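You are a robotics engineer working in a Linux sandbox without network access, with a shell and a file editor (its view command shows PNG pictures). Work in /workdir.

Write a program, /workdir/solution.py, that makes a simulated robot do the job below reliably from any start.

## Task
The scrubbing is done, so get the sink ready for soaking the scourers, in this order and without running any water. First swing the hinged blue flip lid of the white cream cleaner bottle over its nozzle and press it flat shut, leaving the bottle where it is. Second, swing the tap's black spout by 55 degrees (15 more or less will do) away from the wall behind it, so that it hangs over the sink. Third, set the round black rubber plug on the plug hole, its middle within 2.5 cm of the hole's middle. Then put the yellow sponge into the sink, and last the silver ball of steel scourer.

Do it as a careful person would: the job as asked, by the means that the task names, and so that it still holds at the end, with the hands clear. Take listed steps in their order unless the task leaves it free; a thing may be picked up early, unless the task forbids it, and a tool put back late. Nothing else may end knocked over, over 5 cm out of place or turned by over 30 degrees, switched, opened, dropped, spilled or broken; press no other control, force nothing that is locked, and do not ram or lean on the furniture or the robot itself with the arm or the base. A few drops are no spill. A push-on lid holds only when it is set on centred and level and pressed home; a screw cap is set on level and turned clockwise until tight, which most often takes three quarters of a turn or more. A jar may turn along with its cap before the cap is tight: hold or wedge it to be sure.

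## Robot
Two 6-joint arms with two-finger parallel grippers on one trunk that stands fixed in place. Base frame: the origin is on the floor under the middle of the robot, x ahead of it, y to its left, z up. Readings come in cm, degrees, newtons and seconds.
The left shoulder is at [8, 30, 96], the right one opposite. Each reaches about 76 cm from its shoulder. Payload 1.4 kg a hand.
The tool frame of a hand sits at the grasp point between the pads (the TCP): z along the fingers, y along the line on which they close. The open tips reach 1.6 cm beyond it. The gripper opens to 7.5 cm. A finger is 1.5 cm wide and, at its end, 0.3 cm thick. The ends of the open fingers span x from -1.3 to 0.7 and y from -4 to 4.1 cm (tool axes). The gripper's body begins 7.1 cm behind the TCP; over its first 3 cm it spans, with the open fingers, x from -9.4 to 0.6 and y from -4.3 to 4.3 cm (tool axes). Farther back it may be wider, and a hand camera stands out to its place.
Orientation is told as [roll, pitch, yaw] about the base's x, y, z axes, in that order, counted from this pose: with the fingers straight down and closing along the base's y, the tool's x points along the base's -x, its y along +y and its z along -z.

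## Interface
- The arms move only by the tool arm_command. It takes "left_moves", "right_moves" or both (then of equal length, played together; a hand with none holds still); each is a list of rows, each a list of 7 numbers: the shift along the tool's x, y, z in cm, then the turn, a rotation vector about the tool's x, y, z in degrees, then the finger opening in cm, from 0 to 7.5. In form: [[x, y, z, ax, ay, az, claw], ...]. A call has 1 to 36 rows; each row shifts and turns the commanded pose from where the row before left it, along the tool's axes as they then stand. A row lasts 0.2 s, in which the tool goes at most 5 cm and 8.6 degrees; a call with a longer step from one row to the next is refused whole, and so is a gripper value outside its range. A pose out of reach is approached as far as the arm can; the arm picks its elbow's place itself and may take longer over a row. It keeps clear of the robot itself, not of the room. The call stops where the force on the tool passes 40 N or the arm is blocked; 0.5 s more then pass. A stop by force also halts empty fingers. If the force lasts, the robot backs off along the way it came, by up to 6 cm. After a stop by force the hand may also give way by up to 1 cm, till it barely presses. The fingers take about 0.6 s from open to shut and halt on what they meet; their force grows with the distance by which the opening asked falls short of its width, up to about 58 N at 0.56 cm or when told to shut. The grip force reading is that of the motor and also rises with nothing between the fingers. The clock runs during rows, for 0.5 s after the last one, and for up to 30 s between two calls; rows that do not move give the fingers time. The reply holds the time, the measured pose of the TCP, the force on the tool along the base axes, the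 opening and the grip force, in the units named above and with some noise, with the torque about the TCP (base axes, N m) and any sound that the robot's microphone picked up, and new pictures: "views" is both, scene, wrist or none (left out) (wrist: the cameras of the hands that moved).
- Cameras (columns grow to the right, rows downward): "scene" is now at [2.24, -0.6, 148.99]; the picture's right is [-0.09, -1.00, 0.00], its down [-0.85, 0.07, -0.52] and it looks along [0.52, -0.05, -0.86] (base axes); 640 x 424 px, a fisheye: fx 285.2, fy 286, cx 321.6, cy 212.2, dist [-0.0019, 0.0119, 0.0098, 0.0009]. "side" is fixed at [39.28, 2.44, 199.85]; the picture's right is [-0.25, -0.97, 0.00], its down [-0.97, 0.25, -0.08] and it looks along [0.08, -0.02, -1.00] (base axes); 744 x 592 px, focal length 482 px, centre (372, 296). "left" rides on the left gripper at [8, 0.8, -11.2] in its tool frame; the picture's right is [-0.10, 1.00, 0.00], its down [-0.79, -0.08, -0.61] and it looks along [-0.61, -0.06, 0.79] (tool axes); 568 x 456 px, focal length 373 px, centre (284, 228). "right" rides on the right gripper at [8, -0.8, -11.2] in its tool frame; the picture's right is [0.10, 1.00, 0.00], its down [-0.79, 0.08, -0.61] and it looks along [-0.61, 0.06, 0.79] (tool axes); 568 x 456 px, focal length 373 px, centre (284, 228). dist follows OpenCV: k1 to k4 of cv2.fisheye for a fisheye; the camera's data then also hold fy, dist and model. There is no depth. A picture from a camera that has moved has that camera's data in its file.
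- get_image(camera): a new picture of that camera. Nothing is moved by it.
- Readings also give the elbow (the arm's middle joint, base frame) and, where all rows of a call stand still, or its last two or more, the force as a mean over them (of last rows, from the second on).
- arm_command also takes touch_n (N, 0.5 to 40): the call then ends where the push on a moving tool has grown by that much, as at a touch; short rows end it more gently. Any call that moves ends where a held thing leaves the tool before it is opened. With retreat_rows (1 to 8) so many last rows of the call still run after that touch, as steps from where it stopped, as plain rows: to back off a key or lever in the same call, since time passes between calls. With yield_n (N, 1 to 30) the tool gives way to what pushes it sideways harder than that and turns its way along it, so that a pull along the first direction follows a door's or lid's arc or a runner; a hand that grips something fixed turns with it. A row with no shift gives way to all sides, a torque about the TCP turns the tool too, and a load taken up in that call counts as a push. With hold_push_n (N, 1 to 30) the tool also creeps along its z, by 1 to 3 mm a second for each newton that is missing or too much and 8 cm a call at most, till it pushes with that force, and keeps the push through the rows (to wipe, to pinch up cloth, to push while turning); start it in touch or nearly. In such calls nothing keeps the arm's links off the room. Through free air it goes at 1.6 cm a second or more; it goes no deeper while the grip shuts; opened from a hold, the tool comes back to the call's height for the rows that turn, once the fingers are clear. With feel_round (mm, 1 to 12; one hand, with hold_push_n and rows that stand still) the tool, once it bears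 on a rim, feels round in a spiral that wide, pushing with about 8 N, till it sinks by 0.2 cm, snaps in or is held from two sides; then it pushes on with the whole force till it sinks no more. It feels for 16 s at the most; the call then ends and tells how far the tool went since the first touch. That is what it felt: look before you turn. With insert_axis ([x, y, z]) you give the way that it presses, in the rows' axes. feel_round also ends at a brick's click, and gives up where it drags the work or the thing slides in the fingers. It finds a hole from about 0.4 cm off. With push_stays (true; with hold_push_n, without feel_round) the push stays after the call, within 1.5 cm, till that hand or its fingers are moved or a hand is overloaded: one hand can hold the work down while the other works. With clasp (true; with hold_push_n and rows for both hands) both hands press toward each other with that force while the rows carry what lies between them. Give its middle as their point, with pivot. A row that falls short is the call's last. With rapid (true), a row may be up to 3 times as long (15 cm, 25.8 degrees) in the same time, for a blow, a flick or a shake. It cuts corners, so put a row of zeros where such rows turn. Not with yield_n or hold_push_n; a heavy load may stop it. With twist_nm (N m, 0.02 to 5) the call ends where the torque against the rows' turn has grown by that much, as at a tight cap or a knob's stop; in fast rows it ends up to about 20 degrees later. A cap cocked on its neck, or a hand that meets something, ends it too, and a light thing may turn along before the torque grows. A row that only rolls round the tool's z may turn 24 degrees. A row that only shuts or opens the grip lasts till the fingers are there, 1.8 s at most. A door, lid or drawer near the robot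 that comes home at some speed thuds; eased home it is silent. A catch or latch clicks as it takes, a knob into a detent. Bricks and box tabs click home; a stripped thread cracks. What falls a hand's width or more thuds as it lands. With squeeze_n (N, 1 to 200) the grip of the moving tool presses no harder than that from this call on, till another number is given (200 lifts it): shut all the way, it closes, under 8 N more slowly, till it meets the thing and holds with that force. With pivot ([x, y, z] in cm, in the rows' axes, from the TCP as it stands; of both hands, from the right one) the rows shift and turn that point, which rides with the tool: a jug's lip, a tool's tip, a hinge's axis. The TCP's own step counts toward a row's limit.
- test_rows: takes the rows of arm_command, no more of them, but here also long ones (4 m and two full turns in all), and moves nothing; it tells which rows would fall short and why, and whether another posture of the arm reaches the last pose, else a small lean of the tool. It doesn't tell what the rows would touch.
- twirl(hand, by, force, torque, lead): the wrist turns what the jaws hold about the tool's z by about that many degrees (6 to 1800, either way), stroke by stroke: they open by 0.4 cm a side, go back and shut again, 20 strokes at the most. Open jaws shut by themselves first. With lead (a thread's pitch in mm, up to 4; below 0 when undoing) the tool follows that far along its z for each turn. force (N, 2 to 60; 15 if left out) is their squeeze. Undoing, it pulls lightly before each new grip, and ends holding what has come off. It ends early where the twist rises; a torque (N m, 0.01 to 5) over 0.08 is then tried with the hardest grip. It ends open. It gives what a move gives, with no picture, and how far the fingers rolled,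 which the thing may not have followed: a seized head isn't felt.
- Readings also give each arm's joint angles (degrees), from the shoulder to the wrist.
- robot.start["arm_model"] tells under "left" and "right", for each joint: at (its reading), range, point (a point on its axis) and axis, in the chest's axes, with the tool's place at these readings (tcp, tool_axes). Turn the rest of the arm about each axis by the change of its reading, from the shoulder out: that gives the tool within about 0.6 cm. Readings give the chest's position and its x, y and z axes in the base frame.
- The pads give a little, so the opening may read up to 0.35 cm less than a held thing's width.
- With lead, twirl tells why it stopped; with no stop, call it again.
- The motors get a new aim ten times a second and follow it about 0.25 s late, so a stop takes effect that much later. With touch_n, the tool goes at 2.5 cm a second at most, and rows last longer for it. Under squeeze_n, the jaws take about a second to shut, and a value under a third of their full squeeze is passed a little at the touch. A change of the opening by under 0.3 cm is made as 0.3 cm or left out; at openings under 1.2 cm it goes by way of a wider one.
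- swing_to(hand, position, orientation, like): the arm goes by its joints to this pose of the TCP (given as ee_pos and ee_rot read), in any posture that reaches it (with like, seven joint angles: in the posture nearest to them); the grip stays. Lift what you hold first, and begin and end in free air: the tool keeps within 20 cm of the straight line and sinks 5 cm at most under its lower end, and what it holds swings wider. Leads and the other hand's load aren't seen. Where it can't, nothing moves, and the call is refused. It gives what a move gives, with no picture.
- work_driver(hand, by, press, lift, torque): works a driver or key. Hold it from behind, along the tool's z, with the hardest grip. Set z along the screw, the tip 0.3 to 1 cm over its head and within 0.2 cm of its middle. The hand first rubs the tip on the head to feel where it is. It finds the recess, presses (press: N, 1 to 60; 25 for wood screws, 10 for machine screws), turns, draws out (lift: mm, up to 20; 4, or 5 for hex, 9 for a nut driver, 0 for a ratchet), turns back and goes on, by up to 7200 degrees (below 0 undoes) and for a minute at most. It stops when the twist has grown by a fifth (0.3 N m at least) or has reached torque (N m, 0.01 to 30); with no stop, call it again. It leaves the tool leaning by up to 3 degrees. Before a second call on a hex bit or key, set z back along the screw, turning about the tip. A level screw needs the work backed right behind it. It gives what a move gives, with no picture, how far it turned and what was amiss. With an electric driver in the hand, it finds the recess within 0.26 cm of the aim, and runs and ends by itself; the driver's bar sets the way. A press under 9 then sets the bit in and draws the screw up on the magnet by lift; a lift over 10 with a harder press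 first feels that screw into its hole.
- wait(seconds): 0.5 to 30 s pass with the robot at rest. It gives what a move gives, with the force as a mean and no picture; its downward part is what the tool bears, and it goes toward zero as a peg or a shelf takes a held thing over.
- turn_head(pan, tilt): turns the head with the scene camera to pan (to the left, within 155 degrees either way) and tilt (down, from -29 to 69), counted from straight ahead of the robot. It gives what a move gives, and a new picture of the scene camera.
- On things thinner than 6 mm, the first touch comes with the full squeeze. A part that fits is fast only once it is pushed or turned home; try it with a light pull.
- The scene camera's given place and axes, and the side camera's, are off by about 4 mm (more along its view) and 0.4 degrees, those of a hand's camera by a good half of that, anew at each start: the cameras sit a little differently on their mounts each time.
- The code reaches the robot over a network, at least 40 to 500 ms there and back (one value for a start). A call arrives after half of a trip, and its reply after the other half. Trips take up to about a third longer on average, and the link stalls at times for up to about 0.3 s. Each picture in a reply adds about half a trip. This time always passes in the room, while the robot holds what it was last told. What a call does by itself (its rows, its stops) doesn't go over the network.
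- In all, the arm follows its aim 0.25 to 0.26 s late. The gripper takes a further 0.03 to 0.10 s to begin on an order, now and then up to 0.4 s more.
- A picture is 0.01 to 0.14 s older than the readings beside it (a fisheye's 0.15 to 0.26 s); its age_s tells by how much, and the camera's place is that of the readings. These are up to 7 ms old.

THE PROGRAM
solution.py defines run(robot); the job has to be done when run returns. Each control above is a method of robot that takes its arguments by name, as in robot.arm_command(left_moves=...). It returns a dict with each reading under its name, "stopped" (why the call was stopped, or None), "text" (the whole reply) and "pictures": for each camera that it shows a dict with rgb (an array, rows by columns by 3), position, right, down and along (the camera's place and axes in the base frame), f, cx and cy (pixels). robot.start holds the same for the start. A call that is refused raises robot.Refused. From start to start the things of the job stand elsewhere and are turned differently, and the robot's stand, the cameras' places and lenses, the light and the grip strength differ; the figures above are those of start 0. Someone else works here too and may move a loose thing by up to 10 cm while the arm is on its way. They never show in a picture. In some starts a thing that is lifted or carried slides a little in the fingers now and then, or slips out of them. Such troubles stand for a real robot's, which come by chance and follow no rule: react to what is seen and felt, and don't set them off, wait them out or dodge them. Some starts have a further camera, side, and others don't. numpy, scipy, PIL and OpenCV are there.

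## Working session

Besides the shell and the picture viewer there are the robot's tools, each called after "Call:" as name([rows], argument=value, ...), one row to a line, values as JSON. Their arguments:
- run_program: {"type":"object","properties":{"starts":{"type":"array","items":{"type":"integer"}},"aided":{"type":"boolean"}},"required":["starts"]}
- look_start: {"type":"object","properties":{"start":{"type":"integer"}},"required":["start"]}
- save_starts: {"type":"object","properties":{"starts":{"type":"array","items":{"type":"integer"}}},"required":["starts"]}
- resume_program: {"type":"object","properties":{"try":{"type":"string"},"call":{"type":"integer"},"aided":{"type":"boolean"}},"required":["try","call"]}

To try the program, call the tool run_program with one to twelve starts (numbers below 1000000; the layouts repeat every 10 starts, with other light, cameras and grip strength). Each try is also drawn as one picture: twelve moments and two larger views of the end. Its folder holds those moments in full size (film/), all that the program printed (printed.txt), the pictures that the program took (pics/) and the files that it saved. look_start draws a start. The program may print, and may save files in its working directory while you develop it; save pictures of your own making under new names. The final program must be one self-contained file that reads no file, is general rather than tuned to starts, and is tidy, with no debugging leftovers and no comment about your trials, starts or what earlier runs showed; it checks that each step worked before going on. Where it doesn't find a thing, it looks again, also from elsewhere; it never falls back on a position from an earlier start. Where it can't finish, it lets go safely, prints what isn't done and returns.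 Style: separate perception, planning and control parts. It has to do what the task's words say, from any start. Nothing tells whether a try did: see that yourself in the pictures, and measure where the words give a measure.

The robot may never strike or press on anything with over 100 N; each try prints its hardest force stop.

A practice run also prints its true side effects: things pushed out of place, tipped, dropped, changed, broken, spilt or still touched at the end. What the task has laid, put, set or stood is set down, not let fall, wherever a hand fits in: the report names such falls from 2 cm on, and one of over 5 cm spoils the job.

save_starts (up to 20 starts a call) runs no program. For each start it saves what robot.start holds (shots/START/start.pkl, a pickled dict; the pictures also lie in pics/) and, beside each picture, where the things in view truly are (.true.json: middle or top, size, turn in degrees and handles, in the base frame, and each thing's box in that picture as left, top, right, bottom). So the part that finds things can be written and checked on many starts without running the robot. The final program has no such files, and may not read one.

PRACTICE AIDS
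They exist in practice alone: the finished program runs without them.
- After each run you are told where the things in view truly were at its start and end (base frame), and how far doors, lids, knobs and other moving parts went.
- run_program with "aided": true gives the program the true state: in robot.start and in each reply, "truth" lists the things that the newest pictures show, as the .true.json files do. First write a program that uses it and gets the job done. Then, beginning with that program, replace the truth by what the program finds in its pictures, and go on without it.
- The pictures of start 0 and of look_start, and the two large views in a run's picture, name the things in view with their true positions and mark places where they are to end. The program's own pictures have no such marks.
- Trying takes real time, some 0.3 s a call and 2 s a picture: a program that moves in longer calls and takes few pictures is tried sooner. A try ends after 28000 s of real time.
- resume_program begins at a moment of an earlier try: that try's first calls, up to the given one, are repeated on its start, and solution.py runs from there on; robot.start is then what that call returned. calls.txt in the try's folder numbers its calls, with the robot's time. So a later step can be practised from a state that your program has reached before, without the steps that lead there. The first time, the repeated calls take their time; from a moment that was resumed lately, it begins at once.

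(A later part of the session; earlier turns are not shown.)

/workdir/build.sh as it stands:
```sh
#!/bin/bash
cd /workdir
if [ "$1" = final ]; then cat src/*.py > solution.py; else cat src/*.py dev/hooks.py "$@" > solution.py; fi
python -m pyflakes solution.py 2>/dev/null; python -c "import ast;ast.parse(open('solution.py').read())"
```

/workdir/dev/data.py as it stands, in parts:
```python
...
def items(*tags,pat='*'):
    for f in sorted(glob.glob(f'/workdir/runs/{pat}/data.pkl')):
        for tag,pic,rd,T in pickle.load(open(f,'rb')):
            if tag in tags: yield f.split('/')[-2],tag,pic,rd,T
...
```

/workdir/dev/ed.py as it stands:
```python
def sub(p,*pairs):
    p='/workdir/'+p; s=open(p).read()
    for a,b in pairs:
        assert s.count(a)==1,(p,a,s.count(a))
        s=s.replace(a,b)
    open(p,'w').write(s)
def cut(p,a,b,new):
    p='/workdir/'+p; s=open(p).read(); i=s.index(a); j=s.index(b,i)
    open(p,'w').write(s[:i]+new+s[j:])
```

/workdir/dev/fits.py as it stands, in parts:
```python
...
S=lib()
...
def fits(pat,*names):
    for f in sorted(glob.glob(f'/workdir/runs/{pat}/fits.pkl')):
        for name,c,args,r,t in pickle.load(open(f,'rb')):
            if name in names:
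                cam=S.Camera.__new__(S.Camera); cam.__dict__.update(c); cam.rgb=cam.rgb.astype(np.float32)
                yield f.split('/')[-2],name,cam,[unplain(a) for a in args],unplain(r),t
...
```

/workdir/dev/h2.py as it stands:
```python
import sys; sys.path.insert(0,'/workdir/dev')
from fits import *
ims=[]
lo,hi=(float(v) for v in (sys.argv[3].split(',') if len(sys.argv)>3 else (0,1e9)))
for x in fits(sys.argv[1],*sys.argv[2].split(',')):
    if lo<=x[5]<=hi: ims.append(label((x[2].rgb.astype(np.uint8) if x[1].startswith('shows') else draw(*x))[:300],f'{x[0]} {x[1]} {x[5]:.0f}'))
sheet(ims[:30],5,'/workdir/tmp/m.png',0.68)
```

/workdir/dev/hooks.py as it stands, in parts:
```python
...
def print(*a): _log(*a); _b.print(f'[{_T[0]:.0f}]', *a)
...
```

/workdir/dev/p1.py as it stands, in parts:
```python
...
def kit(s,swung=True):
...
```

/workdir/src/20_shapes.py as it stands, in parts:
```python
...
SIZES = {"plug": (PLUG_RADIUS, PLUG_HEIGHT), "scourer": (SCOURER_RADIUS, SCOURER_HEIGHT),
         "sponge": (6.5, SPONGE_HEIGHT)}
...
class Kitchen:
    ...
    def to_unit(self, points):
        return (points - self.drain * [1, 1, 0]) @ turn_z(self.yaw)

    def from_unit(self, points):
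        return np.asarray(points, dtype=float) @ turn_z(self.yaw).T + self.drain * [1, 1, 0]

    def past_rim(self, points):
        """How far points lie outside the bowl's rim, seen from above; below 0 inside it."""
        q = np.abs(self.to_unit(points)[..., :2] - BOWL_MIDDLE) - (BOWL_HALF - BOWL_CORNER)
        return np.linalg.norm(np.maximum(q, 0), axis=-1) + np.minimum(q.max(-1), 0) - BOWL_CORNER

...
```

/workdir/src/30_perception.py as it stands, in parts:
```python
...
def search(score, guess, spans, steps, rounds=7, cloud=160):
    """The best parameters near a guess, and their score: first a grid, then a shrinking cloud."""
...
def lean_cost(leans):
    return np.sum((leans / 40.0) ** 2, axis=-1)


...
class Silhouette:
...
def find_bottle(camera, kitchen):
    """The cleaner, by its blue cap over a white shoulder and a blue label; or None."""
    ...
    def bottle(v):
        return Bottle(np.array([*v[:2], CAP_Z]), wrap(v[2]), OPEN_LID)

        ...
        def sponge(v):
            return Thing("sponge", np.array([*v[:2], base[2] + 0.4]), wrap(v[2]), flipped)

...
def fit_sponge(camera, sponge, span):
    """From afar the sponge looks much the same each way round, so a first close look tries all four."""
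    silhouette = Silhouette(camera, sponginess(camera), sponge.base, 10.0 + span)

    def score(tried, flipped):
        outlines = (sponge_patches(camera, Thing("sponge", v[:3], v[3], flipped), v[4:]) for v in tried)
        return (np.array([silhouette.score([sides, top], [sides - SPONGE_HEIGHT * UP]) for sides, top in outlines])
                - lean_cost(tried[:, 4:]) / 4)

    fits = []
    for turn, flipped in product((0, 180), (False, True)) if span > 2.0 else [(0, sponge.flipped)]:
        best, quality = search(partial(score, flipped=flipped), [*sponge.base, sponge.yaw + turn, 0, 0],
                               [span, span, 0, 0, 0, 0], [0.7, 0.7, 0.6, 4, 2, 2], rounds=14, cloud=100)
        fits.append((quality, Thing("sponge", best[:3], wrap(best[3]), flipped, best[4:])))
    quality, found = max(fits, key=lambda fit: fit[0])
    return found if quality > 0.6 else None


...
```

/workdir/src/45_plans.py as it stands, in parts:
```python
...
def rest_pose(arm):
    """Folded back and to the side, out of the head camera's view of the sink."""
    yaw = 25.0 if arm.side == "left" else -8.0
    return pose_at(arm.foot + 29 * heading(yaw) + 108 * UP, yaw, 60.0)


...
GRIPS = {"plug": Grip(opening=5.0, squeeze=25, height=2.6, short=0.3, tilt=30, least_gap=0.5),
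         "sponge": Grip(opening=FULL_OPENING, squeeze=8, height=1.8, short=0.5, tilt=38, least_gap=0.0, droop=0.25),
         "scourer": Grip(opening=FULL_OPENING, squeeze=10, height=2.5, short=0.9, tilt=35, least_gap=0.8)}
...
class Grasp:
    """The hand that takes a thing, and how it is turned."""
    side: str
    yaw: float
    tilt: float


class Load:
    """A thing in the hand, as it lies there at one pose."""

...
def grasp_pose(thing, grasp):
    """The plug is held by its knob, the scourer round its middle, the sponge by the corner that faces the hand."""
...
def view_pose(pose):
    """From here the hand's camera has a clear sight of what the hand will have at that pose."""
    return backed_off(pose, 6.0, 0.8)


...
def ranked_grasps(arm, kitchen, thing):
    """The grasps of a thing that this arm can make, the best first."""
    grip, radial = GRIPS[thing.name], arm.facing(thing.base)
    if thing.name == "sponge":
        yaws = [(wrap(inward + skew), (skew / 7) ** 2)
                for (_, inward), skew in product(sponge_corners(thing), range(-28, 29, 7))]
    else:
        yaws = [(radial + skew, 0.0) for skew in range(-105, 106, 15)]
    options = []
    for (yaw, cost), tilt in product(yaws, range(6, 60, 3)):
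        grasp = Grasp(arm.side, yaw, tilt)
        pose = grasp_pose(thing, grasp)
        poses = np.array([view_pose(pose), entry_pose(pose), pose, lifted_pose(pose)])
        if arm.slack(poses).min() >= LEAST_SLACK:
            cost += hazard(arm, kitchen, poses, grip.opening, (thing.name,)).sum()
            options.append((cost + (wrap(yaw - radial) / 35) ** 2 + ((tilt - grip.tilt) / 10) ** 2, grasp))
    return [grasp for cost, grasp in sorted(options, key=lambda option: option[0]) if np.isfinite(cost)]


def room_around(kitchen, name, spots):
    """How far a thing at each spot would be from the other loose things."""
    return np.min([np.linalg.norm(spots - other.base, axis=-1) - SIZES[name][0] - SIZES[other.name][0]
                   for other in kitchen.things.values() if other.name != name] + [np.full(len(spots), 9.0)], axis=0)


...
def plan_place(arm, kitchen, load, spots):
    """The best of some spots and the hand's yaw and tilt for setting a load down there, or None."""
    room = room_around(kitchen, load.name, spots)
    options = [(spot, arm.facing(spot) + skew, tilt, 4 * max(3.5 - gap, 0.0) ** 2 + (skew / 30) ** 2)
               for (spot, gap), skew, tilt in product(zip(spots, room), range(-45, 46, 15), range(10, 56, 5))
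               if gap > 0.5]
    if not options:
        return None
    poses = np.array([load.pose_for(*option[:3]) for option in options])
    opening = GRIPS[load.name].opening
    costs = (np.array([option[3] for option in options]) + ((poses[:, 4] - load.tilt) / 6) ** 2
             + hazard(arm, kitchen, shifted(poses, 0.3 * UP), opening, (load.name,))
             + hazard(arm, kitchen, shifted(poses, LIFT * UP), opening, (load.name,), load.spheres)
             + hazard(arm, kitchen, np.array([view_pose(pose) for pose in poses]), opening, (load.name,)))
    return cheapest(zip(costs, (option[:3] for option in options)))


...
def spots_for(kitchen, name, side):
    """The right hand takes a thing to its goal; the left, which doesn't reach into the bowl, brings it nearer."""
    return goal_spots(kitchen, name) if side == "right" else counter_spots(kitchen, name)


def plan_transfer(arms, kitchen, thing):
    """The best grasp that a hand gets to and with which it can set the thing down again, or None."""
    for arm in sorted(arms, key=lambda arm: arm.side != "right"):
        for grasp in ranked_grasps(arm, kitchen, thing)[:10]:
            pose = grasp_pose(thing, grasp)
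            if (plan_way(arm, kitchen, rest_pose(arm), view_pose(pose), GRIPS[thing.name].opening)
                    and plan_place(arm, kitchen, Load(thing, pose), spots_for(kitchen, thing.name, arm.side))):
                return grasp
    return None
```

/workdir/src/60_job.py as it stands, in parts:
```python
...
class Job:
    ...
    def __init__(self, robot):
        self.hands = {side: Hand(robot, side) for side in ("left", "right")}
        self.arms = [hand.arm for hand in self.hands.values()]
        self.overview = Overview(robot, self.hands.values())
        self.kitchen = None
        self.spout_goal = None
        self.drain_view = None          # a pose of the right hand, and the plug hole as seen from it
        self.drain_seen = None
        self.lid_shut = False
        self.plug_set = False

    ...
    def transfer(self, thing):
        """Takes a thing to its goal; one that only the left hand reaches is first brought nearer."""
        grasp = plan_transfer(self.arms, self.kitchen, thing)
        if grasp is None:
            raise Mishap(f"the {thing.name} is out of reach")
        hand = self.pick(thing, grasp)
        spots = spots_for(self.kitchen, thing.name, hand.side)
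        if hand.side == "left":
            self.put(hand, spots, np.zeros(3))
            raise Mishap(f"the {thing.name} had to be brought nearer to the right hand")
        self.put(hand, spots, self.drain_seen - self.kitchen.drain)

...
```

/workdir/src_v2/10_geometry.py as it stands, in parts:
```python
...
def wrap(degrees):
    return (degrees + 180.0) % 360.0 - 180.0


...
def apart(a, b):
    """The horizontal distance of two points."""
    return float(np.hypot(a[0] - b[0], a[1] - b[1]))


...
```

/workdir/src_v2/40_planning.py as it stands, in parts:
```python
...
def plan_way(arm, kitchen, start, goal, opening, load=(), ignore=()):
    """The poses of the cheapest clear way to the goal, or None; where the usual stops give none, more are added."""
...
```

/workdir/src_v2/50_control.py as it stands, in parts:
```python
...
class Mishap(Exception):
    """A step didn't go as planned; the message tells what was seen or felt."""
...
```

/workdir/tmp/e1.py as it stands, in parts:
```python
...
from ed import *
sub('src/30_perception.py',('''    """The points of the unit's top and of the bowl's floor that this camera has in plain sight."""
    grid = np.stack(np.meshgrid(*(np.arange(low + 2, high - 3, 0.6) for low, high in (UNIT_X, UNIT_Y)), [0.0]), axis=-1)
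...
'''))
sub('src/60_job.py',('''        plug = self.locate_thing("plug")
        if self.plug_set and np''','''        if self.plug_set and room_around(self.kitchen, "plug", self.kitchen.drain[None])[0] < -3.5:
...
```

```bash
cd /workdir && sed -n '/fit_drain/,/find_sponge.*/p' runs/026_start151/log.txt | cut -c1-170 | head -5; awk '/plan_transfer/{n++} n==1' runs/026_start151/log.txt | cut -c1-190 | grep -v "find_s"; python dev/h2.py '026_start151' fit_plug,fit_drain,find_plug 90,175
```

```text
  [106] fit_drain -> [ 56.26 -18.28  71.88] q=[3.46, 1.54]
[112] right [ 34.63 -34.05 107.95  -8.11  60.3 ] short [0.1  0.02 0.05] gap 7.5 grip 0.0 F [-1.2, -0.2, -2.4]  
  [112] find_plug -> [47.3  16.97 86.  ] yaw 0 q=[]
  [112] find_sponge -> [58.69 13.33 86.4 ] yaw -2 q=[0.92, 0.91]
  [112] plan_transfer -> Grasp(side='right', yaw=63.67738260106394, tilt=45) q=[]
[116] right [ 34.62 -34.07 107.95  -8.21  60.3 ] short [0.11 0.04 0.05] gap 5.0 grip 0.0 F [1.1, 0.7, 1.0]  
[123] right [45.33 12.88 93.59 63.22 45.  ] short [-0.05  0.02  0.05] gap 5.0 grip 0.1 F [-6.8, -7.0, -1.8]  
  [123] fit_plug -> [46.52 17.7  86.24] yaw 0 q=[0.78, 0.55]
[125] right [44.99 15.02 89.59 64.07 45.2 ] short [ 0.16 -0.1  -0.05] gap 5.0 grip 0.0 F [-2.9, -3.9, 0.9]  
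  [125] fit_plug -> [46.9  17.57 86.24] yaw 0 q=[0.71, 0.52]
[128] right [46.72 17.48 89.05 64.16 45.2 ] short [ 0.05 -0.18 -0.21] gap 5.0 grip 0.0 F [-1.8, -2.7, -0.3]  
  [128] fit_plug -> [46.96 17.41 86.32] yaw 0 q=[0.74, 0.54]
[131] right [46.79 17.46 89.02 63.72 45.2 ] short [-0.02 -0.16 -0.18] gap 1.78 grip 23.8 F [-1.8, -2.0, 0.8]  
[132] right [46.79 17.46 89.02 63.72 45.2 ] short [-0.02 -0.16 -0.18] gap 1.78 grip 23.9 F [-1.0, -2.0, 0.5]  
[134] right [46.28 16.27 91.63 63.55 43.2 ] short [0.14 0.31 1.21] gap 1.78 grip 23.9 F [1.9, 2.6, -4.5]  
  [134] plan_place -> (array([ 56.9, -18.7,  71.9]), 42.503515610480925, 45) q=[]
[142] right [ 55.99 -18.37  78.62  42.42  45.  ] short [0.12 0.04 0.04] gap 1.78 grip 24.4 F [-5.1, -0.8, 0.4]  
[144] right [ 55.89 -18.32  75.84  42.79  44.7 ] short [ 0.22 -0.01  0.32] gap 1.78 grip 24.3 F [0.0, 0.0, 0.8]  
[146] right [ 55.83 -18.23  75.27  42.82  44.8 ] short [ 0.28 -0.1   0.04] gap 1.78 grip 23.5 F [-2.2, -0.9, 2.2]  
[147] right [ 56.13 -18.16  75.19  42.95  45.2 ] short [-0.02 -0.17 -0.73] gap 1.78 grip 24.4 F [-6.0, -1.3, 6.9]  
[148] right [ 56.39 -18.    74.88  43.16  45.9 ] short [-0.28 -0.33 -0.42] gap 4.98 grip 0.6 F [-1.8, -1.1, 3.1]  
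[152] right [ 52.9  -21.19  79.17  42.14  44.5 ] short [ 0.08 -0.01  0.33] gap 4.97 grip 0.1 F [4.5, 1.0, -4.4]  
[153] right [ 52.7  -21.25  79.05  42.15  44.4 ] short [0.28 0.05 0.45] gap 7.46 grip 0.1 F [3.7, 1.1, -1.6]  
[156] right [ 54.66 -20.54  79.83  42.75  30.3 ] short [ 0.03 -0.19  0.07] gap 7.46 grip 0.1 F [-2.9, -0.6, 0.6]  
  [156] fit_plug -> [ 54.75 -18.66  72.73] yaw 0 q=[0.65, 0.5]
[162] right [ 34.67 -34.11 107.9   -8.28  60.2 ] short [0.06 0.08 0.1 ] gap 7.46 grip 0.1 F [1.7, 1.4, -0.1]  
  [162] find_plug -> [ 55.81 -19.61  72.3 ] yaw 0 q=[]
  [162] plan_place -> (array([ 65.88, -10.18,  72.3 ]), 48.31188109364884, 50) q=[]
```

View /workdir/tmp/m.png

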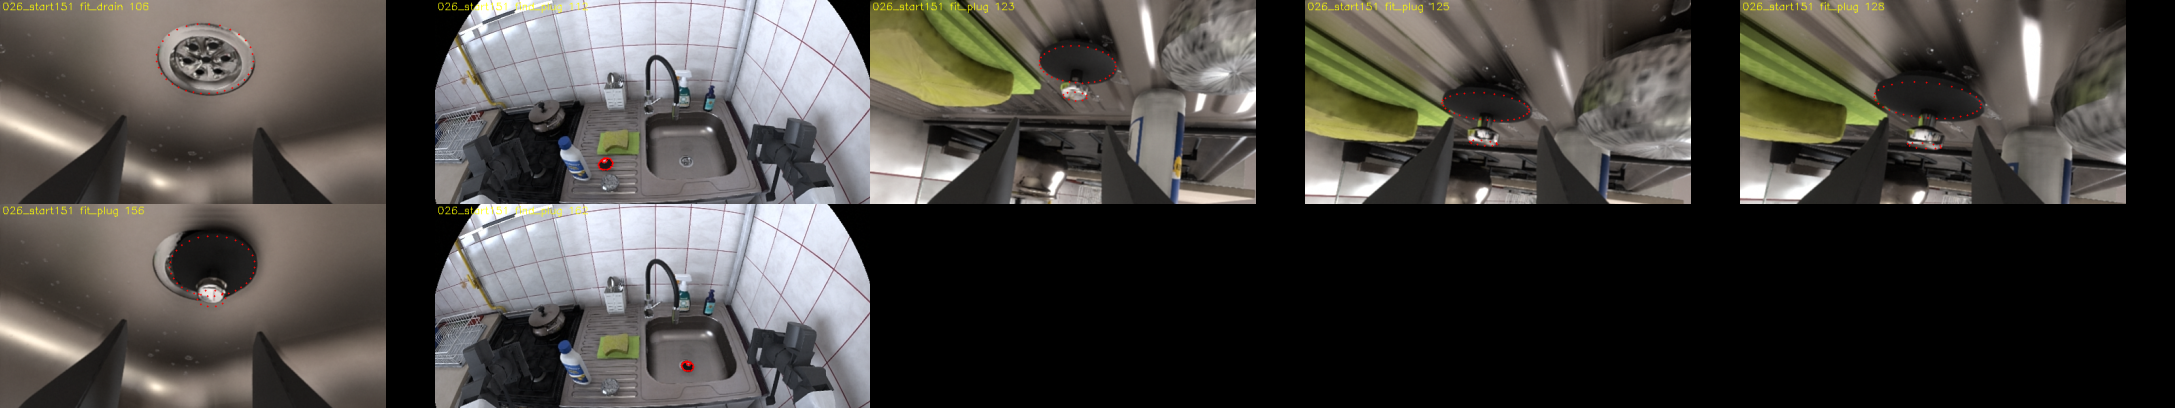

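```bash
cd /workdir && python - <<'E'
import sys; sys.path.insert(0,'dev')
from ed import *
sub('src/30_perception.py',
 ('''    """From afar the sponge looks much the same each way round, so a first close look tries all four."""
''','''    """From afar the sponge looks much the same each way round, so a first close look tries all four.

    Later looks see it nearly edge-on, which tells little of its distance, so they keep near the guess.
    """
'''),
 ('''                - lean_cost(tried[:, 4:]) / 4)
''','''                - lean_cost(tried[:, 4:]) / 4 - np.sum((tried[:, :3] - sponge.base) ** 2, axis=1) / (2 * span) ** 4)
'''))
sub('src/45_plans.py',
 ('range(6, 60, 3)','range(6, 55, 3)'),
 ('''    side: str
    yaw: float
    tilt: float
''','''    side: str
    yaw: float
    tilt: float

    def is_like(self, other):
        return self.side == other.side and abs(wrap(self.yaw - other.yaw)) < 12.0
'''))
cut('src/45_plans.py','def plan_transfer(','    return None\n\0' if 0 else '''                return grasp
''','''def plan_transfer(arms, kitchen, thing, shunned=()):
    """The best grasp that a hand gets to and with which it can set the thing down again, or None.

    Grasps like the shunned ones are only taken where there are no others.
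    """
    for arm in sorted(arms, key=lambda arm: arm.side != "right"):
        grasps = [grasp for grasp in ranked_grasps(arm, kitchen, thing) if not any(map(grasp.is_like, shunned))]
        for grasp in grasps[:10]:
            pose = grasp_pose(thing, grasp)
            if (plan_way(arm, kitchen, rest_pose(arm), view_pose(pose), GRIPS[thing.name].opening)
                    and plan_place(arm, kitchen, Load(thing, pose), spots_for(kitchen, thing.name, arm.side))):
''')
sub('src/45_plans.py',('''                return grasp
    return None''','''                return grasp
    return plan_transfer(arms, kitchen, thing) if shunned else None'''))
sub('src/60_job.py',
 ('''        self.lid_shut = False
''','''        self.tried = []                 # each grasp so far, and where its thing lay
        self.lid_shut = False
'''),
 ('''        grasp = plan_transfer(self.arms, self.kitchen, thing)
        if grasp is None:
            raise Mishap(f"the {thing.name} is out of reach")
''','''        failed_here = [grasp for grasp, place in self.tried if apart(place, thing.base) < 2.0]
        grasp = plan_transfer(self.arms, self.kitchen, thing, failed_here)
        if grasp is None:
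            raise Mishap(f"the {thing.name} is out of reach")
        self.tried.append((grasp, thing.base))
'''))
E
cat > dev/u4.py <<'E'
import sys; sys.path.insert(0,'/workdir/dev')
from fits import *
from multiprocessing import Pool
X=[x for x in fits('02[4-6]*9','fit_sponge') if x[3][1]<2]+[x for x in fits('026*[13]','fit_sponge') if x[3][1]<2]
def one(i):
    x=X[i]; f=S.fit_sponge(x[2],*x[3]); g=x[3][0].base
    return x[0],round(x[5]),x[4] and x[4].base-g,f and f.base-g
with Pool(2) as p:
    for r in p.map(one,range(len(X))): print(*r)
E
python dev/u4.py; cat dev/p1.py | head -30
```

```text
024_start139 261 [1.05 0.82 0.12] [0.81 0.66 0.16]
024_start139 265 [0.8  1.14 0.23] [0.53 0.78 0.22]
025_start149 212 [0.55 0.66 0.02] [0.52 0.65 0.03]
025_start149 217 [0.47 0.78 0.21] [0.44 0.73 0.2 ]
026_start159 187 [2.04 1.14 0.09] [1.16 0.27 0.19]
026_start159 212 [1.92 0.93 0.05] [1.   0.3  0.13]
026_start159 236 [1.95 1.32 0.14] [0.94 0.6  0.24]
026_start159 260 [2.07 1.36 0.09] [0.92 0.51 0.17]
026_start159 284 [1.9  1.11 0.02] [0.99 0.46 0.14]
026_start159 308 [2.25 0.91 0.1 ] [0.99 0.33 0.21]
026_start159 332 [2.25 1.   0.15] [1.09 0.31 0.22]
026_start159 358 [1.93 1.42 0.11] [0.82 0.63 0.2 ]
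026_start151 180 [-0.26 -0.44  0.27] [-0.01 -0.15  0.2 ]
026_start151 183 [ 0.44 -0.12 -0.01] [ 0.27 -0.31  0.05]
026_start153 189 [-0.4  -0.21  0.08] [-0.36 -0.16  0.07]
026_start153 193 [ 0.22  0.13 -0.12] [ 0.14  0.05 -0.09]
import sys,time; sys.path.insert(0,'dev')
from data import *
S=lib()
st=pickle.load(open('shots/0/start.pkl','rb'))
arms=[S.ArmModel(st['arm_model'][s],np.array(st['chest position']),s) for s in('left','right')]
def kit(s,swung=True):
    st=pickle.load(open(f'shots/{s}/start.pkl','rb'))
    import json
    T={}
    for f in glob.glob(f'shots/{s}/pics/*.true.json'):
        j=json.load(open(f))
        for x in (j if isinstance(j,list) else j.get('things',j)): T[x['name']]=x
    d=np.array(T['plug hole']['top']); sp=T['tap spout']; b=T['cream cleaner']
    K=S.Kitchen(d,0.,S.Spout(np.array(sp['pivot'])*[1,1,0],-153. if swung else -98.),S.Bottle(np.array([*b['centre'][:2],106.6]),0,0 if swung else 120))
    K.things={'plug':S.Thing('plug',np.array(T['sink plug']['centre'])-1.1*S.UP),'scourer':S.Thing('scourer',np.array(T['steel scourer']['centre'])-1.7*S.UP),'sponge':S.Thing('sponge',np.array(T['sponge']['centre'])-1.2*S.UP)}
    return K
if __name__=='__main__':
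  for s in range(10):
    K=kit(s); print(s,'drain',K.drain,'lid',S.plan_lid(arms,kit(s,False)))
    for n in('plug','sponge','scourer'):
        t=K.things[n]; t0=time.time(); out=[]
        for arm in arms[::-1]:
            g=S.plan_grasp(arm,K,t)
            if g is None: out.append(None); continue
            L=S.Load(t,S.grasp_pose(t,g)); p=S.plan_place(arm,K,L,S.goal_spots(K,n))
            w=p and S.plan_way(arm,K,S.shifted(S.grasp_pose(t,g),4*S.UP),S.shifted(L.pose_for(*p),4*S.UP),3,L.spheres,(n,))
            out.append((round(g.yaw),g.tilt,g.corner,p and (K.to_unit(p[0])[:2],round(p[1]),p[2]),w and len(w)))
            if arm.side=='right': pr=p
        print('  ',n,t.base,out,'%.1f'%(time.time()-t0)); t.base=pr[0]
```

```bash
cd /workdir && ./build.sh && cat > dev/u5.py <<'E'
import sys; sys.path.insert(0,'dev')
from p1 import *
from multiprocessing import Pool
name=sys.argv[1]; lay=[int(v) for v in sys.argv[2].split(',')]
def one(a):
    s,dx,dy=a
    K=kit(s); t=K.things[name]; t.base=t.base+[dx,dy,0]; t.base[2]=86.4 if name=='sponge' else 86.
    order=['plug','sponge','scourer']
    for n,spot in zip(order[:order.index(name)],[(0,0,72),(9.5,9,72.3)]): K.things[n].base=K.from_unit(spot)
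    r=S.SIZES[name][0]
    if np.hypot(dx,dy)>10.1: return ' '
    if K.past_rim(t.base)<r*.6 or K.to_unit(t.base)[0]<-26.5+r*.6: return '~'
    if S.apart(t.base,K.bottle.top)<r+3.2 or S.room_around(K,name,t.base[None])[0]<-1: return '#'
    g=S.plan_transfer(arms,K,t)
    return 'X' if g is None else g.side[0]
D=np.arange(-10,10.1,2.5)
with Pool(2) as p:
    G=[np.array(p.map(one,[(s,dx,dy) for dx in D[::-1] for dy in D[::-1]],1)).reshape(len(D),-1) for s in lay]
print(name,lay)
for i in range(len(D)): print('   |   '.join(' '.join(g[i]) for g in G))
E
time python dev/u5.py plug 1,9,4,5; python dev/u5.py scourer 1,9,3
```

```text
plug [1, 9, 4, 5]
        #           |           #           |           #           |           #        
    l # # # #       |       # # r r r       |       # # # # #       |       # # # # r    
  l l r # # # #     |     r r r r r r ~     |     r # # # # # #     |     # # # # # r r  
  X r r r r r r     |     r r r r r r ~     |     r r r # # r r     |     r r r r r r r  
# # X r r r r r r   |   r r r r r r r r ~   |   X X r r r r r r r   |   r r r r r r r r ~
  # # r r r r r     |     # # # r r r r     |     # r r r r r r     |     r r r r r r r  
  # # r # # # r     |     # # # # r r r     |     # r r r r r r     |     r # # r r r r  
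    # r # # #       |       # # # r r       |       r # # # r       |       # # # r r    
        #           |           r           |           #           |           #        
scourer [1, 9, 3]
        r           |           r           |           r        
    r r r r r       |       r r r r r       |       r r r r r    
  # r r r r r r     |     # r r r r r r     |     # r r r r r r  
  # r r r r r r     |     # r r r r r r     |     # r r r r r r  
# # r r r r r r r   |   # # r r r r r r r   |   # # r r r r r r r
  r r r r r r r     |     r r r r r r r     |     r r r r r r r  
  r r r r r r r     |     r r r r r r r     |     r r r r r r r  
    ~ ~ ~ ~ ~       |       ~ ~ ~ ~ ~       |       ~ ~ ~ ~ ~    
        ~           |           ~           |           ~        
real	1m24.471s
user	2m33.985s
sys	0m9.768s
```

Call:
run_program(starts=[159,169,179])

```text
start 159: the program ran to its end; ended at 284 s after 112 calls; force stops 0; side effects: none; picture: runs/027_start159/film.png
truly, at the start (base frame, cm): cream cleaner flip lid middle [49.8, 26.5, 108.2], turned to 120.0 degrees (shut 0.0, open 150.0); tap spout middle [82.8, -12.4, 110.6], turned to 55.0 degrees (shut -100.0, open 60.0); sink plug middle [48.6, 9.3, 87.5], turned -105.0 degrees; plug hole top [61.5, -18.7, 71.8], turned -90.0 degrees; sponge middle [63.3, 13.6, 88.0]; sink top [63.8, -18.8, 72.4], turned -90.0 degrees; steel scourer middle [42.5, 14.5, 87.7]; oven knob middle [33.7, 42.5, 79.0], turned to 0.0 degrees (shut 0.0, open 240.0); pan support middle [50.5, 49.9, 86.2], turned -90.0 degrees; cream cleaner middle [46.5, 26.5, 96.3], turned -90.0 degrees; sponge cloth middle [63.1, 12.6, 86.5], its own corners [[57.5, 21.7, 86.2], [56.9, 3.8, 86.2],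 [57.7, 4.0, 86.6], [58.3, 21.8, 86.6]], 53% lying open; belly pot middle [76.0, 49.9, 92.7], turned -138.0 degrees; pan support middle [76.0, 49.9, 86.2], turned -90.0 degrees; pot lid middle [76.0, 49.9, 99.5], turned -90.0 degrees; pan support middle [50.5, 80.9, 86.2], turned -90.0 degrees; right sink cupboard door middle [37.3, -24.8, 46.4], turned to 0.0 degrees (shut 0.0, open 88.0)
truly, at the end (base frame, cm): cream cleaner flip lid middle [46.5, 26.5, 107.0], turned to -0.0 degrees (shut 0.0, open 150.0); tap spout middle [74.6, -7.0, 110.6], turned to 3.7 degrees (shut -100.0, open 60.0); sink plug middle [61.0, -18.6, 73.7], turned -111.0 degrees; plug hole top [61.5, -18.7, 71.8], turned -90.0 degrees; sponge middle [70.1, -10.0, 73.8]; sink top [63.8, -18.8, 72.4], turned -90.0 degrees; steel scourer middle [68.5, -26.8, 74.1]; cream cleaner middle [46.5, 26.5, 96.3], turned -90.0 degrees; oven knob middle [33.7, 42.5, 79.0], turned to 0.0 degrees (shut 0.0, open 240.0); small burner cap middle [50.5, 49.9, 86.4], turned -90.0 degrees; pan support middle [50.5, 49.9, 86.2], turned -90.0 degrees; back right ring knob middle [33.7, 66.5, 79.0], turned to 0.0 degrees (shut 0.0, open 160.0); front right ring knob middle [33.7, 74.0, 79.0], turned to 0.0 degrees (shut 0.0, open 160.0)
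truly, parts that move: cream cleaner flip lid turns from 0 (shut) to 150 (open) degrees: 120 at the start, -0 to 120 on the way, -0 at the end; tap spout turns from -100 (shut) to 60 (open) degrees: 55 at the start, 3.7 to 55 on the way, 3.7 at the end; oven knob turns from 0 (shut) to 240 (open) degrees: 0 at the start, 0 to 0 on the way, 0 at the end; right sink cupboard door turns from 0 (shut) to 88 (open) degrees: 0 at the start, 0 to 0 on the way, 0 at the end; back right ring knob turns from 0 (shut) to 160 (open) degrees: 0 at the start, 0 to 0 on the way, 0 at the end; front right ring knob turns from 0 (shut) to 160 (open) degrees: 0 at the start, 0 to 0 on the way, 0 at the end; tap heat knob turns from 0 (shut) to 95 (open) degrees: -0 at the start, -0 to -0 on the way, -0 at the end; tap lever turns from 0 (shut) to 30 (open) degrees: 0 at the start, 0 to 0 on the way, 0 at the end
[278] All done.

start 169: the program ran to its end; ended at 377 s after 131 calls; force stops 0; side effects: none; picture: runs/027_start169/film.png
truly, at the start (base frame, cm): cream cleaner flip lid middle [49.8, 26.5, 108.2], turned to 120.0 degrees (shut 0.0, open 150.0); tap spout middle [82.8, -12.4, 110.6], turned to 55.0 degrees (shut -100.0, open 60.0); sink plug middle [48.6, 9.3, 87.5], turned -105.0 degrees; plug hole top [61.5, -18.7, 71.8], turned -90.0 degrees; sponge middle [63.3, 13.6, 88.0]; sink top [63.8, -18.8, 72.4], turned -90.0 degrees; steel scourer middle [42.5, 14.5, 87.7]; oven knob middle [33.7, 42.5, 79.0], turned to 0.0 degrees (shut 0.0, open 240.0); pan support middle [50.5, 49.9, 86.2], turned -90.0 degrees; cream cleaner middle [46.5, 26.5, 96.3], turned -90.0 degrees; sponge cloth middle [63.1, 12.6, 86.5], its own corners [[57.5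, 21.7, 86.2], [56.9, 3.8, 86.2], [57.7, 4.0, 86.6], [58.3, 21.8, 86.6]], 53% lying open; belly pot middle [76.0, 49.9, 92.7], turned -138.0 degrees; pan support middle [76.0, 49.9, 86.2], turned -90.0 degrees; pot lid middle [76.0, 49.9, 99.5], turned -90.0 degrees; right sink cupboard door middle [37.3, -24.8, 46.4], turned to 0.0 degrees (shut 0.0, open 88.0)
truly, at the end (base frame, cm): cream cleaner flip lid middle [46.5, 26.5, 107.0], turned to -0.0 degrees (shut 0.0, open 150.0); tap spout middle [74.4, -6.6, 110.6], turned to 1.1 degrees (shut -100.0, open 60.0); sink plug middle [61.4, -18.9, 73.3], turned -108.0 degrees; plug hole top [61.5, -18.7, 71.8], turned -90.0 degrees; sponge middle [70.8, -9.3, 73.9]; sink top [63.8, -18.8, 72.4], turned -90.0 degrees; steel scourer middle [68.2, -26.6, 74.1]; cream cleaner middle [46.5, 26.5, 96.3], turned -90.0 degrees; oven knob middle [33.7, 42.5, 79.0], turned to 0.0 degrees (shut 0.0, open 240.0); small burner cap middle [50.5, 49.9, 86.4], turned -90.0 degrees; pan support middle [50.5, 49.9, 86.2], turned -90.0 degrees; back right ring knob middle [33.7, 66.5, 79.0], turned to 0.0 degrees (shut 0.0, open 160.0); front right ring knob middle [33.7, 74.0, 79.0], turned to 0.0 degrees (shut 0.0, open 160.0)
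truly, parts that move: cream cleaner flip lid turns from 0 (shut) to 150 (open) degrees: 120 at the start, -0 to 120 on the way, -0 at the end; tap spout turns from -100 (shut) to 60 (open) degrees: 55 at the start, 1.1 to 55 on the way, 1.1 at the end; oven knob turns from 0 (shut) to 240 (open) degrees: 0 at the start, 0 to 0 on the way, 0 at the end; right sink cupboard door turns from 0 (shut) to 88 (open) degrees: 0 at the start, 0 to 0 on the way, 0 at the end; back right ring knob turns from 0 (shut) to 160 (open) degrees: 0 at the start, 0 to 0 on the way, 0 at the end; front right ring knob turns from 0 (shut) to 160 (open) degrees: 0 at the start, 0 to 0 on the way, 0 at the end; tap heat knob turns from 0 (shut) to 95 (open) degrees: -0 at the start, -0 to -0 on the way, -0 at the end; tap lever turns from 0 (shut) to 30 (open) degrees: 0 at the start, 0 to 0 on the way, 0 at the end
[247] Starting the step anew: the sponge had to be brought nearer to the right hand
[370] All done.

start 179: the program ran to its end; ended at 310 s after 112 calls; force stops 0; side effects: none; picture: runs/027_start179/film.png
truly, at the start (base frame, cm): cream cleaner flip lid middle [49.8, 26.5, 108.2], turned to 120.0 degrees (shut 0.0, open 150.0); tap spout middle [82.8, -12.4, 110.6], turned to 55.0 degrees (shut -100.0, open 60.0); sink plug middle [48.6, 9.3, 87.5], turned -105.0 degrees; plug hole top [61.5, -18.7, 71.8], turned -90.0 degrees; sponge middle [63.3, 13.6, 88.0]; sink top [63.8, -18.8, 72.4], turned -90.0 degrees; steel scourer middle [42.5, 14.5, 87.7]; oven knob middle [33.7, 42.5, 79.0], turned to 0.0 degrees (shut 0.0, open 240.0); pan support middle [50.5, 49.9, 86.2], turned -90.0 degrees; cream cleaner middle [46.5, 26.5, 96.3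], turned -90.0 degrees; sponge cloth middle [63.1, 12.6, 86.5], its own corners [[57.5, 21.7, 86.2], [56.9, 3.8, 86.2], [57.7, 4.0, 86.6], [58.3, 21.8, 86.6]], 53% lying open; belly pot middle [76.0, 49.9, 92.7], turned -138.0 degrees; pan support middle [76.0, 49.9, 86.2], turned -90.0 degrees; pot lid middle [76.0, 49.9, 99.5], turned -90.0 degrees; pan support middle [50.5, 80.9, 86.2], turned -90.0 degrees; right sink cupboard door middle [37.3, -24.8, 46.4], turned to 0.0 degrees (shut 0.0, open 88.0)
truly, at the end (base frame, cm): cream cleaner flip lid middle [46.5, 26.5, 107.0], turned to -0.0 degrees (shut 0.0, open 150.0); tap spout middle [74.4, -6.6, 110.6], turned to 1.3 degrees (shut -100.0, open 60.0); sink plug middle [61.0, -19.3, 73.8], turned -106.0 degrees; plug hole top [61.5, -18.7, 71.8], turned -90.0 degrees; sponge middle [71.2, -9.8, 73.9]; sink top [63.8, -18.8, 72.4], turned -90.0 degrees; steel scourer middle [68.5, -27.4, 74.1]; cream cleaner middle [46.5, 26.5, 96.3], turned -90.0 degrees; oven knob middle [33.7, 42.5, 79.0], turned to 0.0 degrees (shut 0.0, open 240.0); small burner cap middle [50.5, 49.9, 86.4], turned -90.0 degrees; pan support middle [50.5, 49.9, 86.2], turned -90.0 degrees; back right ring knob middle [33.7, 66.5, 79.0], turned to 0.0 degrees (shut 0.0, open 160.0); front right ring knob middle [33.7, 74.0, 79.0], turned to 0.0 degrees (shut 0.0, open 160.0)
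truly, parts that move: cream cleaner flip lid turns from 0 (shut) to 150 (open) degrees: 120 at the start, -0 to 120 on the way, -0 at the end; tap spout turns from -100 (shut) to 60 (open) degrees: 55 at the start, 1.3 to 55 on the way, 1.3 at the end; oven knob turns from 0 (shut) to 240 (open) degrees: 0 at the start, 0 to 0 on the way, 0 at the end; right sink cupboard door turns from 0 (shut) to 88 (open) degrees: 0 at the start, 0 to 0 on the way, 0 at the end; back right ring knob turns from 0 (shut) to 160 (open) degrees: 0 at the start, 0 to 0 on the way, 0 at the end; front right ring knob turns from 0 (shut) to 160 (open) degrees: 0 at the start, 0 to 0 on the way, 0 at the end; tap heat knob turns from 0 (shut) to 95 (open) degrees: -0 at the start, -0 to -0 on the way, -0 at the end; tap lever turns from 0 (shut) to 30 (open) degrees: 0 at the start, 0 to 0 on the way, 0 at the end
[304] All done.
```

```bash
cd /workdir && for f in runs/0{15,16,17,18,19,20,21,22,23,24,25,26,27}_*/log.txt; do [ -f $f ] && python - $f <<'E'
import sys,re,numpy as np
L=open(sys.argv[1]).read().split('\n'); P=[]
for l in L:
    m=re.search(r'\[(\d+)\] find_plug -> \[([-\d. ]+)\]',l)
    if m:
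        p=np.array([float(v) for v in m[2].split()])
        if p[2]>80 and (not P or np.linalg.norm(p-P[-1][1])>2): P.append((m[1],p))
if len(P)>1: print(sys.argv[1].split('/')[1],[(t,p[:2].round(0).tolist()) for t,p in P])
E
done; grep -h "anew" runs/0{18,19,20,21,22,25,26,27}_*/printed.txt | sed 's/^\[[0-9]*\] //' | sort | uniq -c
```

```text
019_start110 [('0', [41.0, 1.0]), ('136', [34.0, -0.0])]
019_start113 [('0', [49.0, -2.0]), ('404', [86.0, -30.0])]
020_start116 [('0', [49.0, 18.0]), ('87', [45.0, 21.0])]
022_start126 [('0', [47.0, 18.0]), ('185', [46.0, 15.0])]
023_start130 [('0', [41.0, 1.0]), ('161', [35.0, -2.0])]
024_start134 [('0', [50.0, 10.0]), ('163', [82.0, -26.0])]
024_start137 [('0', [39.0, 2.0]), ('177', [76.0, -24.0])]
      4 Starting the step anew: stopped in row 8 (right hand): the held thing left the tool; the commanded pose is now the measured one
      5 Starting the step anew: the fingers have no firm hold of the plug
      2 Starting the step anew: the fingers have no firm hold of the scourer
     14 Starting the step anew: the fingers have no firm hold of the sponge
      8 Starting the step anew: the hand's camera doesn't show the nozzle where it was
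      6 Starting the step anew: the hand's camera doesn't show the plug where it was
      1 Starting the step anew: the plug is no longer where it was
      6 Starting the step anew: the plug is out of reach
      1 Starting the step anew: the plug lies 1.7 cm beside the hole
     14 Starting the step anew: the scourer is no longer between the fingers
      2 Starting the step anew: the sink is in none of the pictures
      2 Starting the step anew: the sponge had to be brought nearer to the right hand
      2 Starting the step anew: the sponge has left the fingers
      8 Starting the step anew: the sponge is no longer where it was
     16 Starting the step anew: the spout is out of reach
```

```bash
cd /workdir && python - <<'E'
import re,glob,collections,numpy as np
Q=collections.defaultdict(list)
for f in sorted(glob.glob('runs/02[5-7]_*/log.txt')):
    for l in open(f):
        m=re.search(r'\] (fi\w+) -> (.*) q=\[(.*)\]',l)
        if m:
            q=[float(v) for v in m[3].split(',') if v.strip()]
            Q[m[1]].append((q[-1] if q else None,m[2]=='None',f[5:17]))
for k,v in Q.items():
    ok=sorted(q for q,n,f in v if not n and q is not None)
    print(k,len(v),'none:',collections.Counter(f for q,n,f in v if n).most_common(5),'lowest',ok[:6],'median',np.median(ok) if ok else '')
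E
```

```text
find_spout 124 none: [('025_start147', 2), ('026_start151', 2), ('025_start141', 1), ('025_start144', 1), ('026_start150', 1)] lowest [0.49, 0.54, 0.55, 0.56, 0.56, 0.57] median 0.67
find_unit 44 none: [] lowest [0.49, 0.54, 0.55, 0.56, 0.56, 0.57] median 0.67
find_bottle 66 none: [] lowest [0.63, 0.68, 0.68, 0.69, 0.7, 0.71] median 0.77
find_plug 218 none: [] lowest [] median 
find_sponge 218 none: [] lowest [0.69, 0.71, 0.72, 0.72, 0.73, 0.73] median 0.855
find_scourer 218 none: [] lowest [] median 
fit_fingers 44 none: [] lowest [0.63, 0.65, 0.66, 0.67, 0.67, 0.68] median 0.73
fit_bottle 154 none: [] lowest [0.59, 0.66, 0.67, 0.68, 0.69, 0.7] median 0.91
fit_nozzle 58 none: [('025_start148', 16)] lowest [0.46, 0.58, 0.59, 0.6, 0.6, 0.6] median 0.67
fit_drain 21 none: [] lowest [1.35, 1.4, 1.48, 1.48, 1.5, 1.51] median 1.54
fit_plug 87 none: [('025_start141', 2), ('025_start143', 2), ('025_start144', 2)] lowest [0.22, 0.24, 0.28, 0.28, 0.3, 0.4] median 0.57
fit_sponge 79 none: [] lowest [0.82, 0.83, 0.86, 0.86, 0.87, 0.87] median 0.91
fit_scourer 63 none: [] lowest [0.67, 0.7, 0.71, 0.73, 0.81, 0.84] median 1.09
```

```bash
cd /workdir && ls runs/024_start132 runs/023_start133; cat dev/x_drop.py; for d in runs/02[34]_*; do echo $d; cat $d/printed.txt | cut -c1-150; done; diff <(sed -n '/def lay_in_sink/,/def carry_out/p' src_v2/60_job.py) <(sed -n '/def lay_in_sink/,/def carry_out/p' src/60_job.py)
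```

```text
runs/023_start133:
calls.txt
film
film.png
fits.pkl
log.txt
pics
printed.txt
solution.py

runs/024_start132:
calls.txt
film
film.png
fits.pkl
log.txt
pics
printed.txt
solution.py

_dropped = set(); _travel = Job.travel
def _travel_drop(self, hand, goal, opening=None):
    if hand.load and hand.load.name not in _dropped:
        _dropped.add(hand.load.name)
        rng = np.random.default_rng(int(abs(self.kitchen.drain[0]) * 1e4) + len(_dropped))
        way = plan_way(hand.arm, self.kitchen, hand.pose, goal, max(hand.gap, 3.0), hand.load.spheres, (hand.load.name,))
        corners = np.array([hand.goal, *way]); done = np.concatenate([[0], np.cumsum(pose_gap(corners[:-1], corners[1:]))])
        at = rng.uniform(0.25, 0.85) * done[-1]
        stop = np.array([np.interp(at, done, c) for c in corners.T])
        hand.follow([*corners[1:][done[1:] < at], stop], 1.8)
        hand.set_fingers(7.5); hand.set_fingers(0.0)
        print('DROPPED', hand.load.name, 'at', self.kitchen.to_unit(hand.pose[:3]))
        raise Mishap('dropped on purpose')
    return _travel(self, hand, goal, opening)
Job.travel = _travel_drop
runs/023_start130
[153] Starting the step anew: the hand's camera doesn't show the plug where it was
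[199] DROPPED plug at [-6.99  5.29 93.73]
[199] Starting the step anew: dropped on purpose
[220] Starting the step anew: the hand's camera doesn't show the plug where it was
[242] Starting the step anew: the hand's camera doesn't show the plug where it was
[264] Starting the step anew: the hand's camera doesn't show the plug where it was
[283] Starting the step anew: the hand's camera doesn't show the plug where it was
[304] Starting the step anew: the hand's camera doesn't show the plug where it was
[325] Starting the step anew: the hand's camera doesn't show the plug where it was
[334] Not done: set the plug on the plug hole; put the sponge into the sink; put the steel scourer into the sink
runs/023_start132
[186] DROPPED plug at [-1.16 -0.79 91.64]
[186] Starting the step anew: dropped on purpose
[212] Starting the step anew: the hand's camera doesn't show the plug where it was
[235] Starting the step anew: the hand's camera doesn't show the plug where it was
[258] Starting the step anew: the hand's camera doesn't show the plug where it was
[281] Starting the step anew: the hand's camera doesn't show the plug where it was
[305] Starting the step anew: the hand's camera doesn't show the plug where it was
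[329] Starting the step anew: the hand's camera doesn't show the plug where it was
[353] Starting the step anew: the hand's camera doesn't show the plug where it was
[362] Not done: set the plug on the plug hole; put the sponge into the sink; put the steel scourer into the sink
runs/023_start133
[158] DROPPED plug at [-12.75  17.09  94.27]
[158] Starting the step anew: dropped on purpose
[181] Starting the step anew: the hand's camera doesn't show the plug where it was
[210] Starting the step anew: the fingers have no firm hold of the plug
[321] DROPPED sponge at [-8.91 10.45 97.55]
[321] Starting the step anew: dropped on purpose
[361] Starting the step anew: the sponge is no longer where it was
[414] Starting the step anew: the sponge is no longer where it was
[470] Starting the step anew: the sponge is no longer where it was
[522] Starting the step anew: the sponge is no longer where it was
[579] Starting the step anew: the sponge is no longer where it was
[633] Starting the step anew: the sponge is no longer where it was
[687] Starting the step anew: the sponge is no longer where it was
[706] Not done: put the sponge into the sink; put the steel scourer into the sink
runs/024_start130
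[162] DROPPED plug at [-3.42  3.13 93.65]
[162] Starting the step anew: dropped on purpose
[263] DROPPED sponge at [-5.82  5.28 92.1 ]
[263] Starting the step anew: dropped on purpose
[310] DROPPED scourer at [-5.91 -0.98 94.4 ]
[310] Starting the step anew: dropped on purpose
[316] All done.
runs/024_start132
[162] DROPPED plug at [-1.29 -0.88 92.62]
[162] Starting the step anew: dropped on purpose
[270] DROPPED sponge at [-2.68  2.83 88.91]
[270] Starting the step anew: dropped on purpose
[317] DROPPED scourer at [-11.99   6.51  92.93]
[317] Starting the step anew: dropped on purpose
[362] Starting the step anew: the plug is in none of the pictures
[400] All done.
runs/024_start134
[139] DROPPED plug at [-10.87  19.72  94.15]
[139] Starting the step anew: dropped on purpose
[163] Starting the step anew: the plug is out of reach
[188] Starting the step anew: the plug is out of reach
[212] Starting the step anew: the plug is out of reach
[237] Starting the step anew: the plug is out of reach
[263] Starting the step anew: the plug is out of reach
[290] Starting the step anew: the plug is out of reach
[315] Starting the step anew: the plug is out of reach
[321] Not done: set the plug on the plug hole; put the sponge into the sink; put the steel scourer into the sink
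runs/024_start135
[151] DROPPED plug at [-4.01 -1.86 85.09]
[151] Starting the step anew: dropped on purpose
[249] DROPPED sponge at [-8.47  3.79 92.04]
[249] Starting the step anew: dropped on purpose
[305] DROPPED scourer at [-7.25  3.41 92.91]
[305] Starting the step anew: dropped on purpose
[312] All done.
runs/024_start137
[153] DROPPED plug at [-9.38  1.68 89.9 ]
[153] Starting the step anew: dropped on purpose
[177] Starting the step anew: the plug is out of reach
[203] Starting the step anew: the plug is out of reach
[230] Starting the step anew: the plug is out of reach
[256] Starting the step anew: the plug is out of reach
[282] Starting the step anew: the plug is out of reach
[309] Starting the step anew: the plug is out of reach
[336] Starting the step anew: the plug is out of reach
[342] Not done: set the plug on the plug hole; put the sponge into the sink; put the steel scourer into the sink
runs/024_start139
[178] DROPPED plug at [-9.54  3.11 90.64]
[178] Starting the step anew: dropped on purpose
[288] DROPPED sponge at [-10.61   4.53  98.47]
[288] Starting the step anew: dropped on purpose
[337] DROPPED scourer at [-11.53   4.29  92.87]
[337] Starting the step anew: dropped on purpose
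[370] Starting the step anew: the plug is in none of the pictures
[403] Starting the step anew: the plug is in none of the pictures
[436] Starting the step anew: the plug is in none of the pictures
[469] Starting the step anew: the plug is in none of the pictures
[501] Starting the step anew: the plug is in none of the pictures
[534] Starting the step anew: the plug is in none of the pictures
[568] Starting the step anew: the plug is in none of the pictures
[600] Starting the step anew: the plug is in none of the pictures
[606] Not done: set the plug on the plug hole
2d1
<         """A thing that has slipped into the bowl is taken up again and set down, if a hand gets at it."""
4c3
<         if self.kitchen.in_bowl(thing) and (name in self.set_down or not plan_transfer(self.arms, self.kitchen, thing)):
---
>         if self.kitchen.in_bowl(thing):
```

```bash
cd /workdir && cat > dev/u6.py <<'E'
import sys; sys.path.insert(0,'/workdir/dev')
from fits import *
from multiprocessing import Pool
import time
X=[x for x in fits('02[5-7]*','find_plug') if x[5]>90 and x[2].fisheye is not None][::2]
Q=[];_s=S.search
def s(*a,**k):
    r=_s(*a,**k); Q.append(r[1]); return r
S.search=s
def one(i):
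    x=X[i]; K=x[3][0]; t=time.process_time(); b=S.find_bottle(x[2],K)
    return round(Q[-1],2),b and round(S.apart(b.top,K.bottle.top),1),x[0],round(time.process_time()-t,2)
with Pool(2) as p: R=p.map(one,range(len(X)))
print(len(R),sorted(R)[:6],sorted((r for r in R if r[1] is not None),key=lambda r:-r[1])[:6])
E
python dev/u6.py
```

```text
87 [(0.79, 0.9, '025_start144', 0.09), (0.79, 0.9, '025_start144', 0.11), (0.8, 0.9, '025_start144', 0.11), (0.81, 0.9, '025_start144', 0.11), (0.83, 1.0, '025_start145', 0.1), (0.83, 1.0, '025_start145', 0.11)] [(0.94, 1.5, '027_start179', 0.1), (0.94, 1.4, '027_start179', 0.09), (0.94, 1.4, '027_start179', 0.11), (0.94, 1.4, '027_start179', 0.08), (0.93, 1.3, '026_start152', 0.08), (0.93, 1.3, '026_start152', 0.08)]
```

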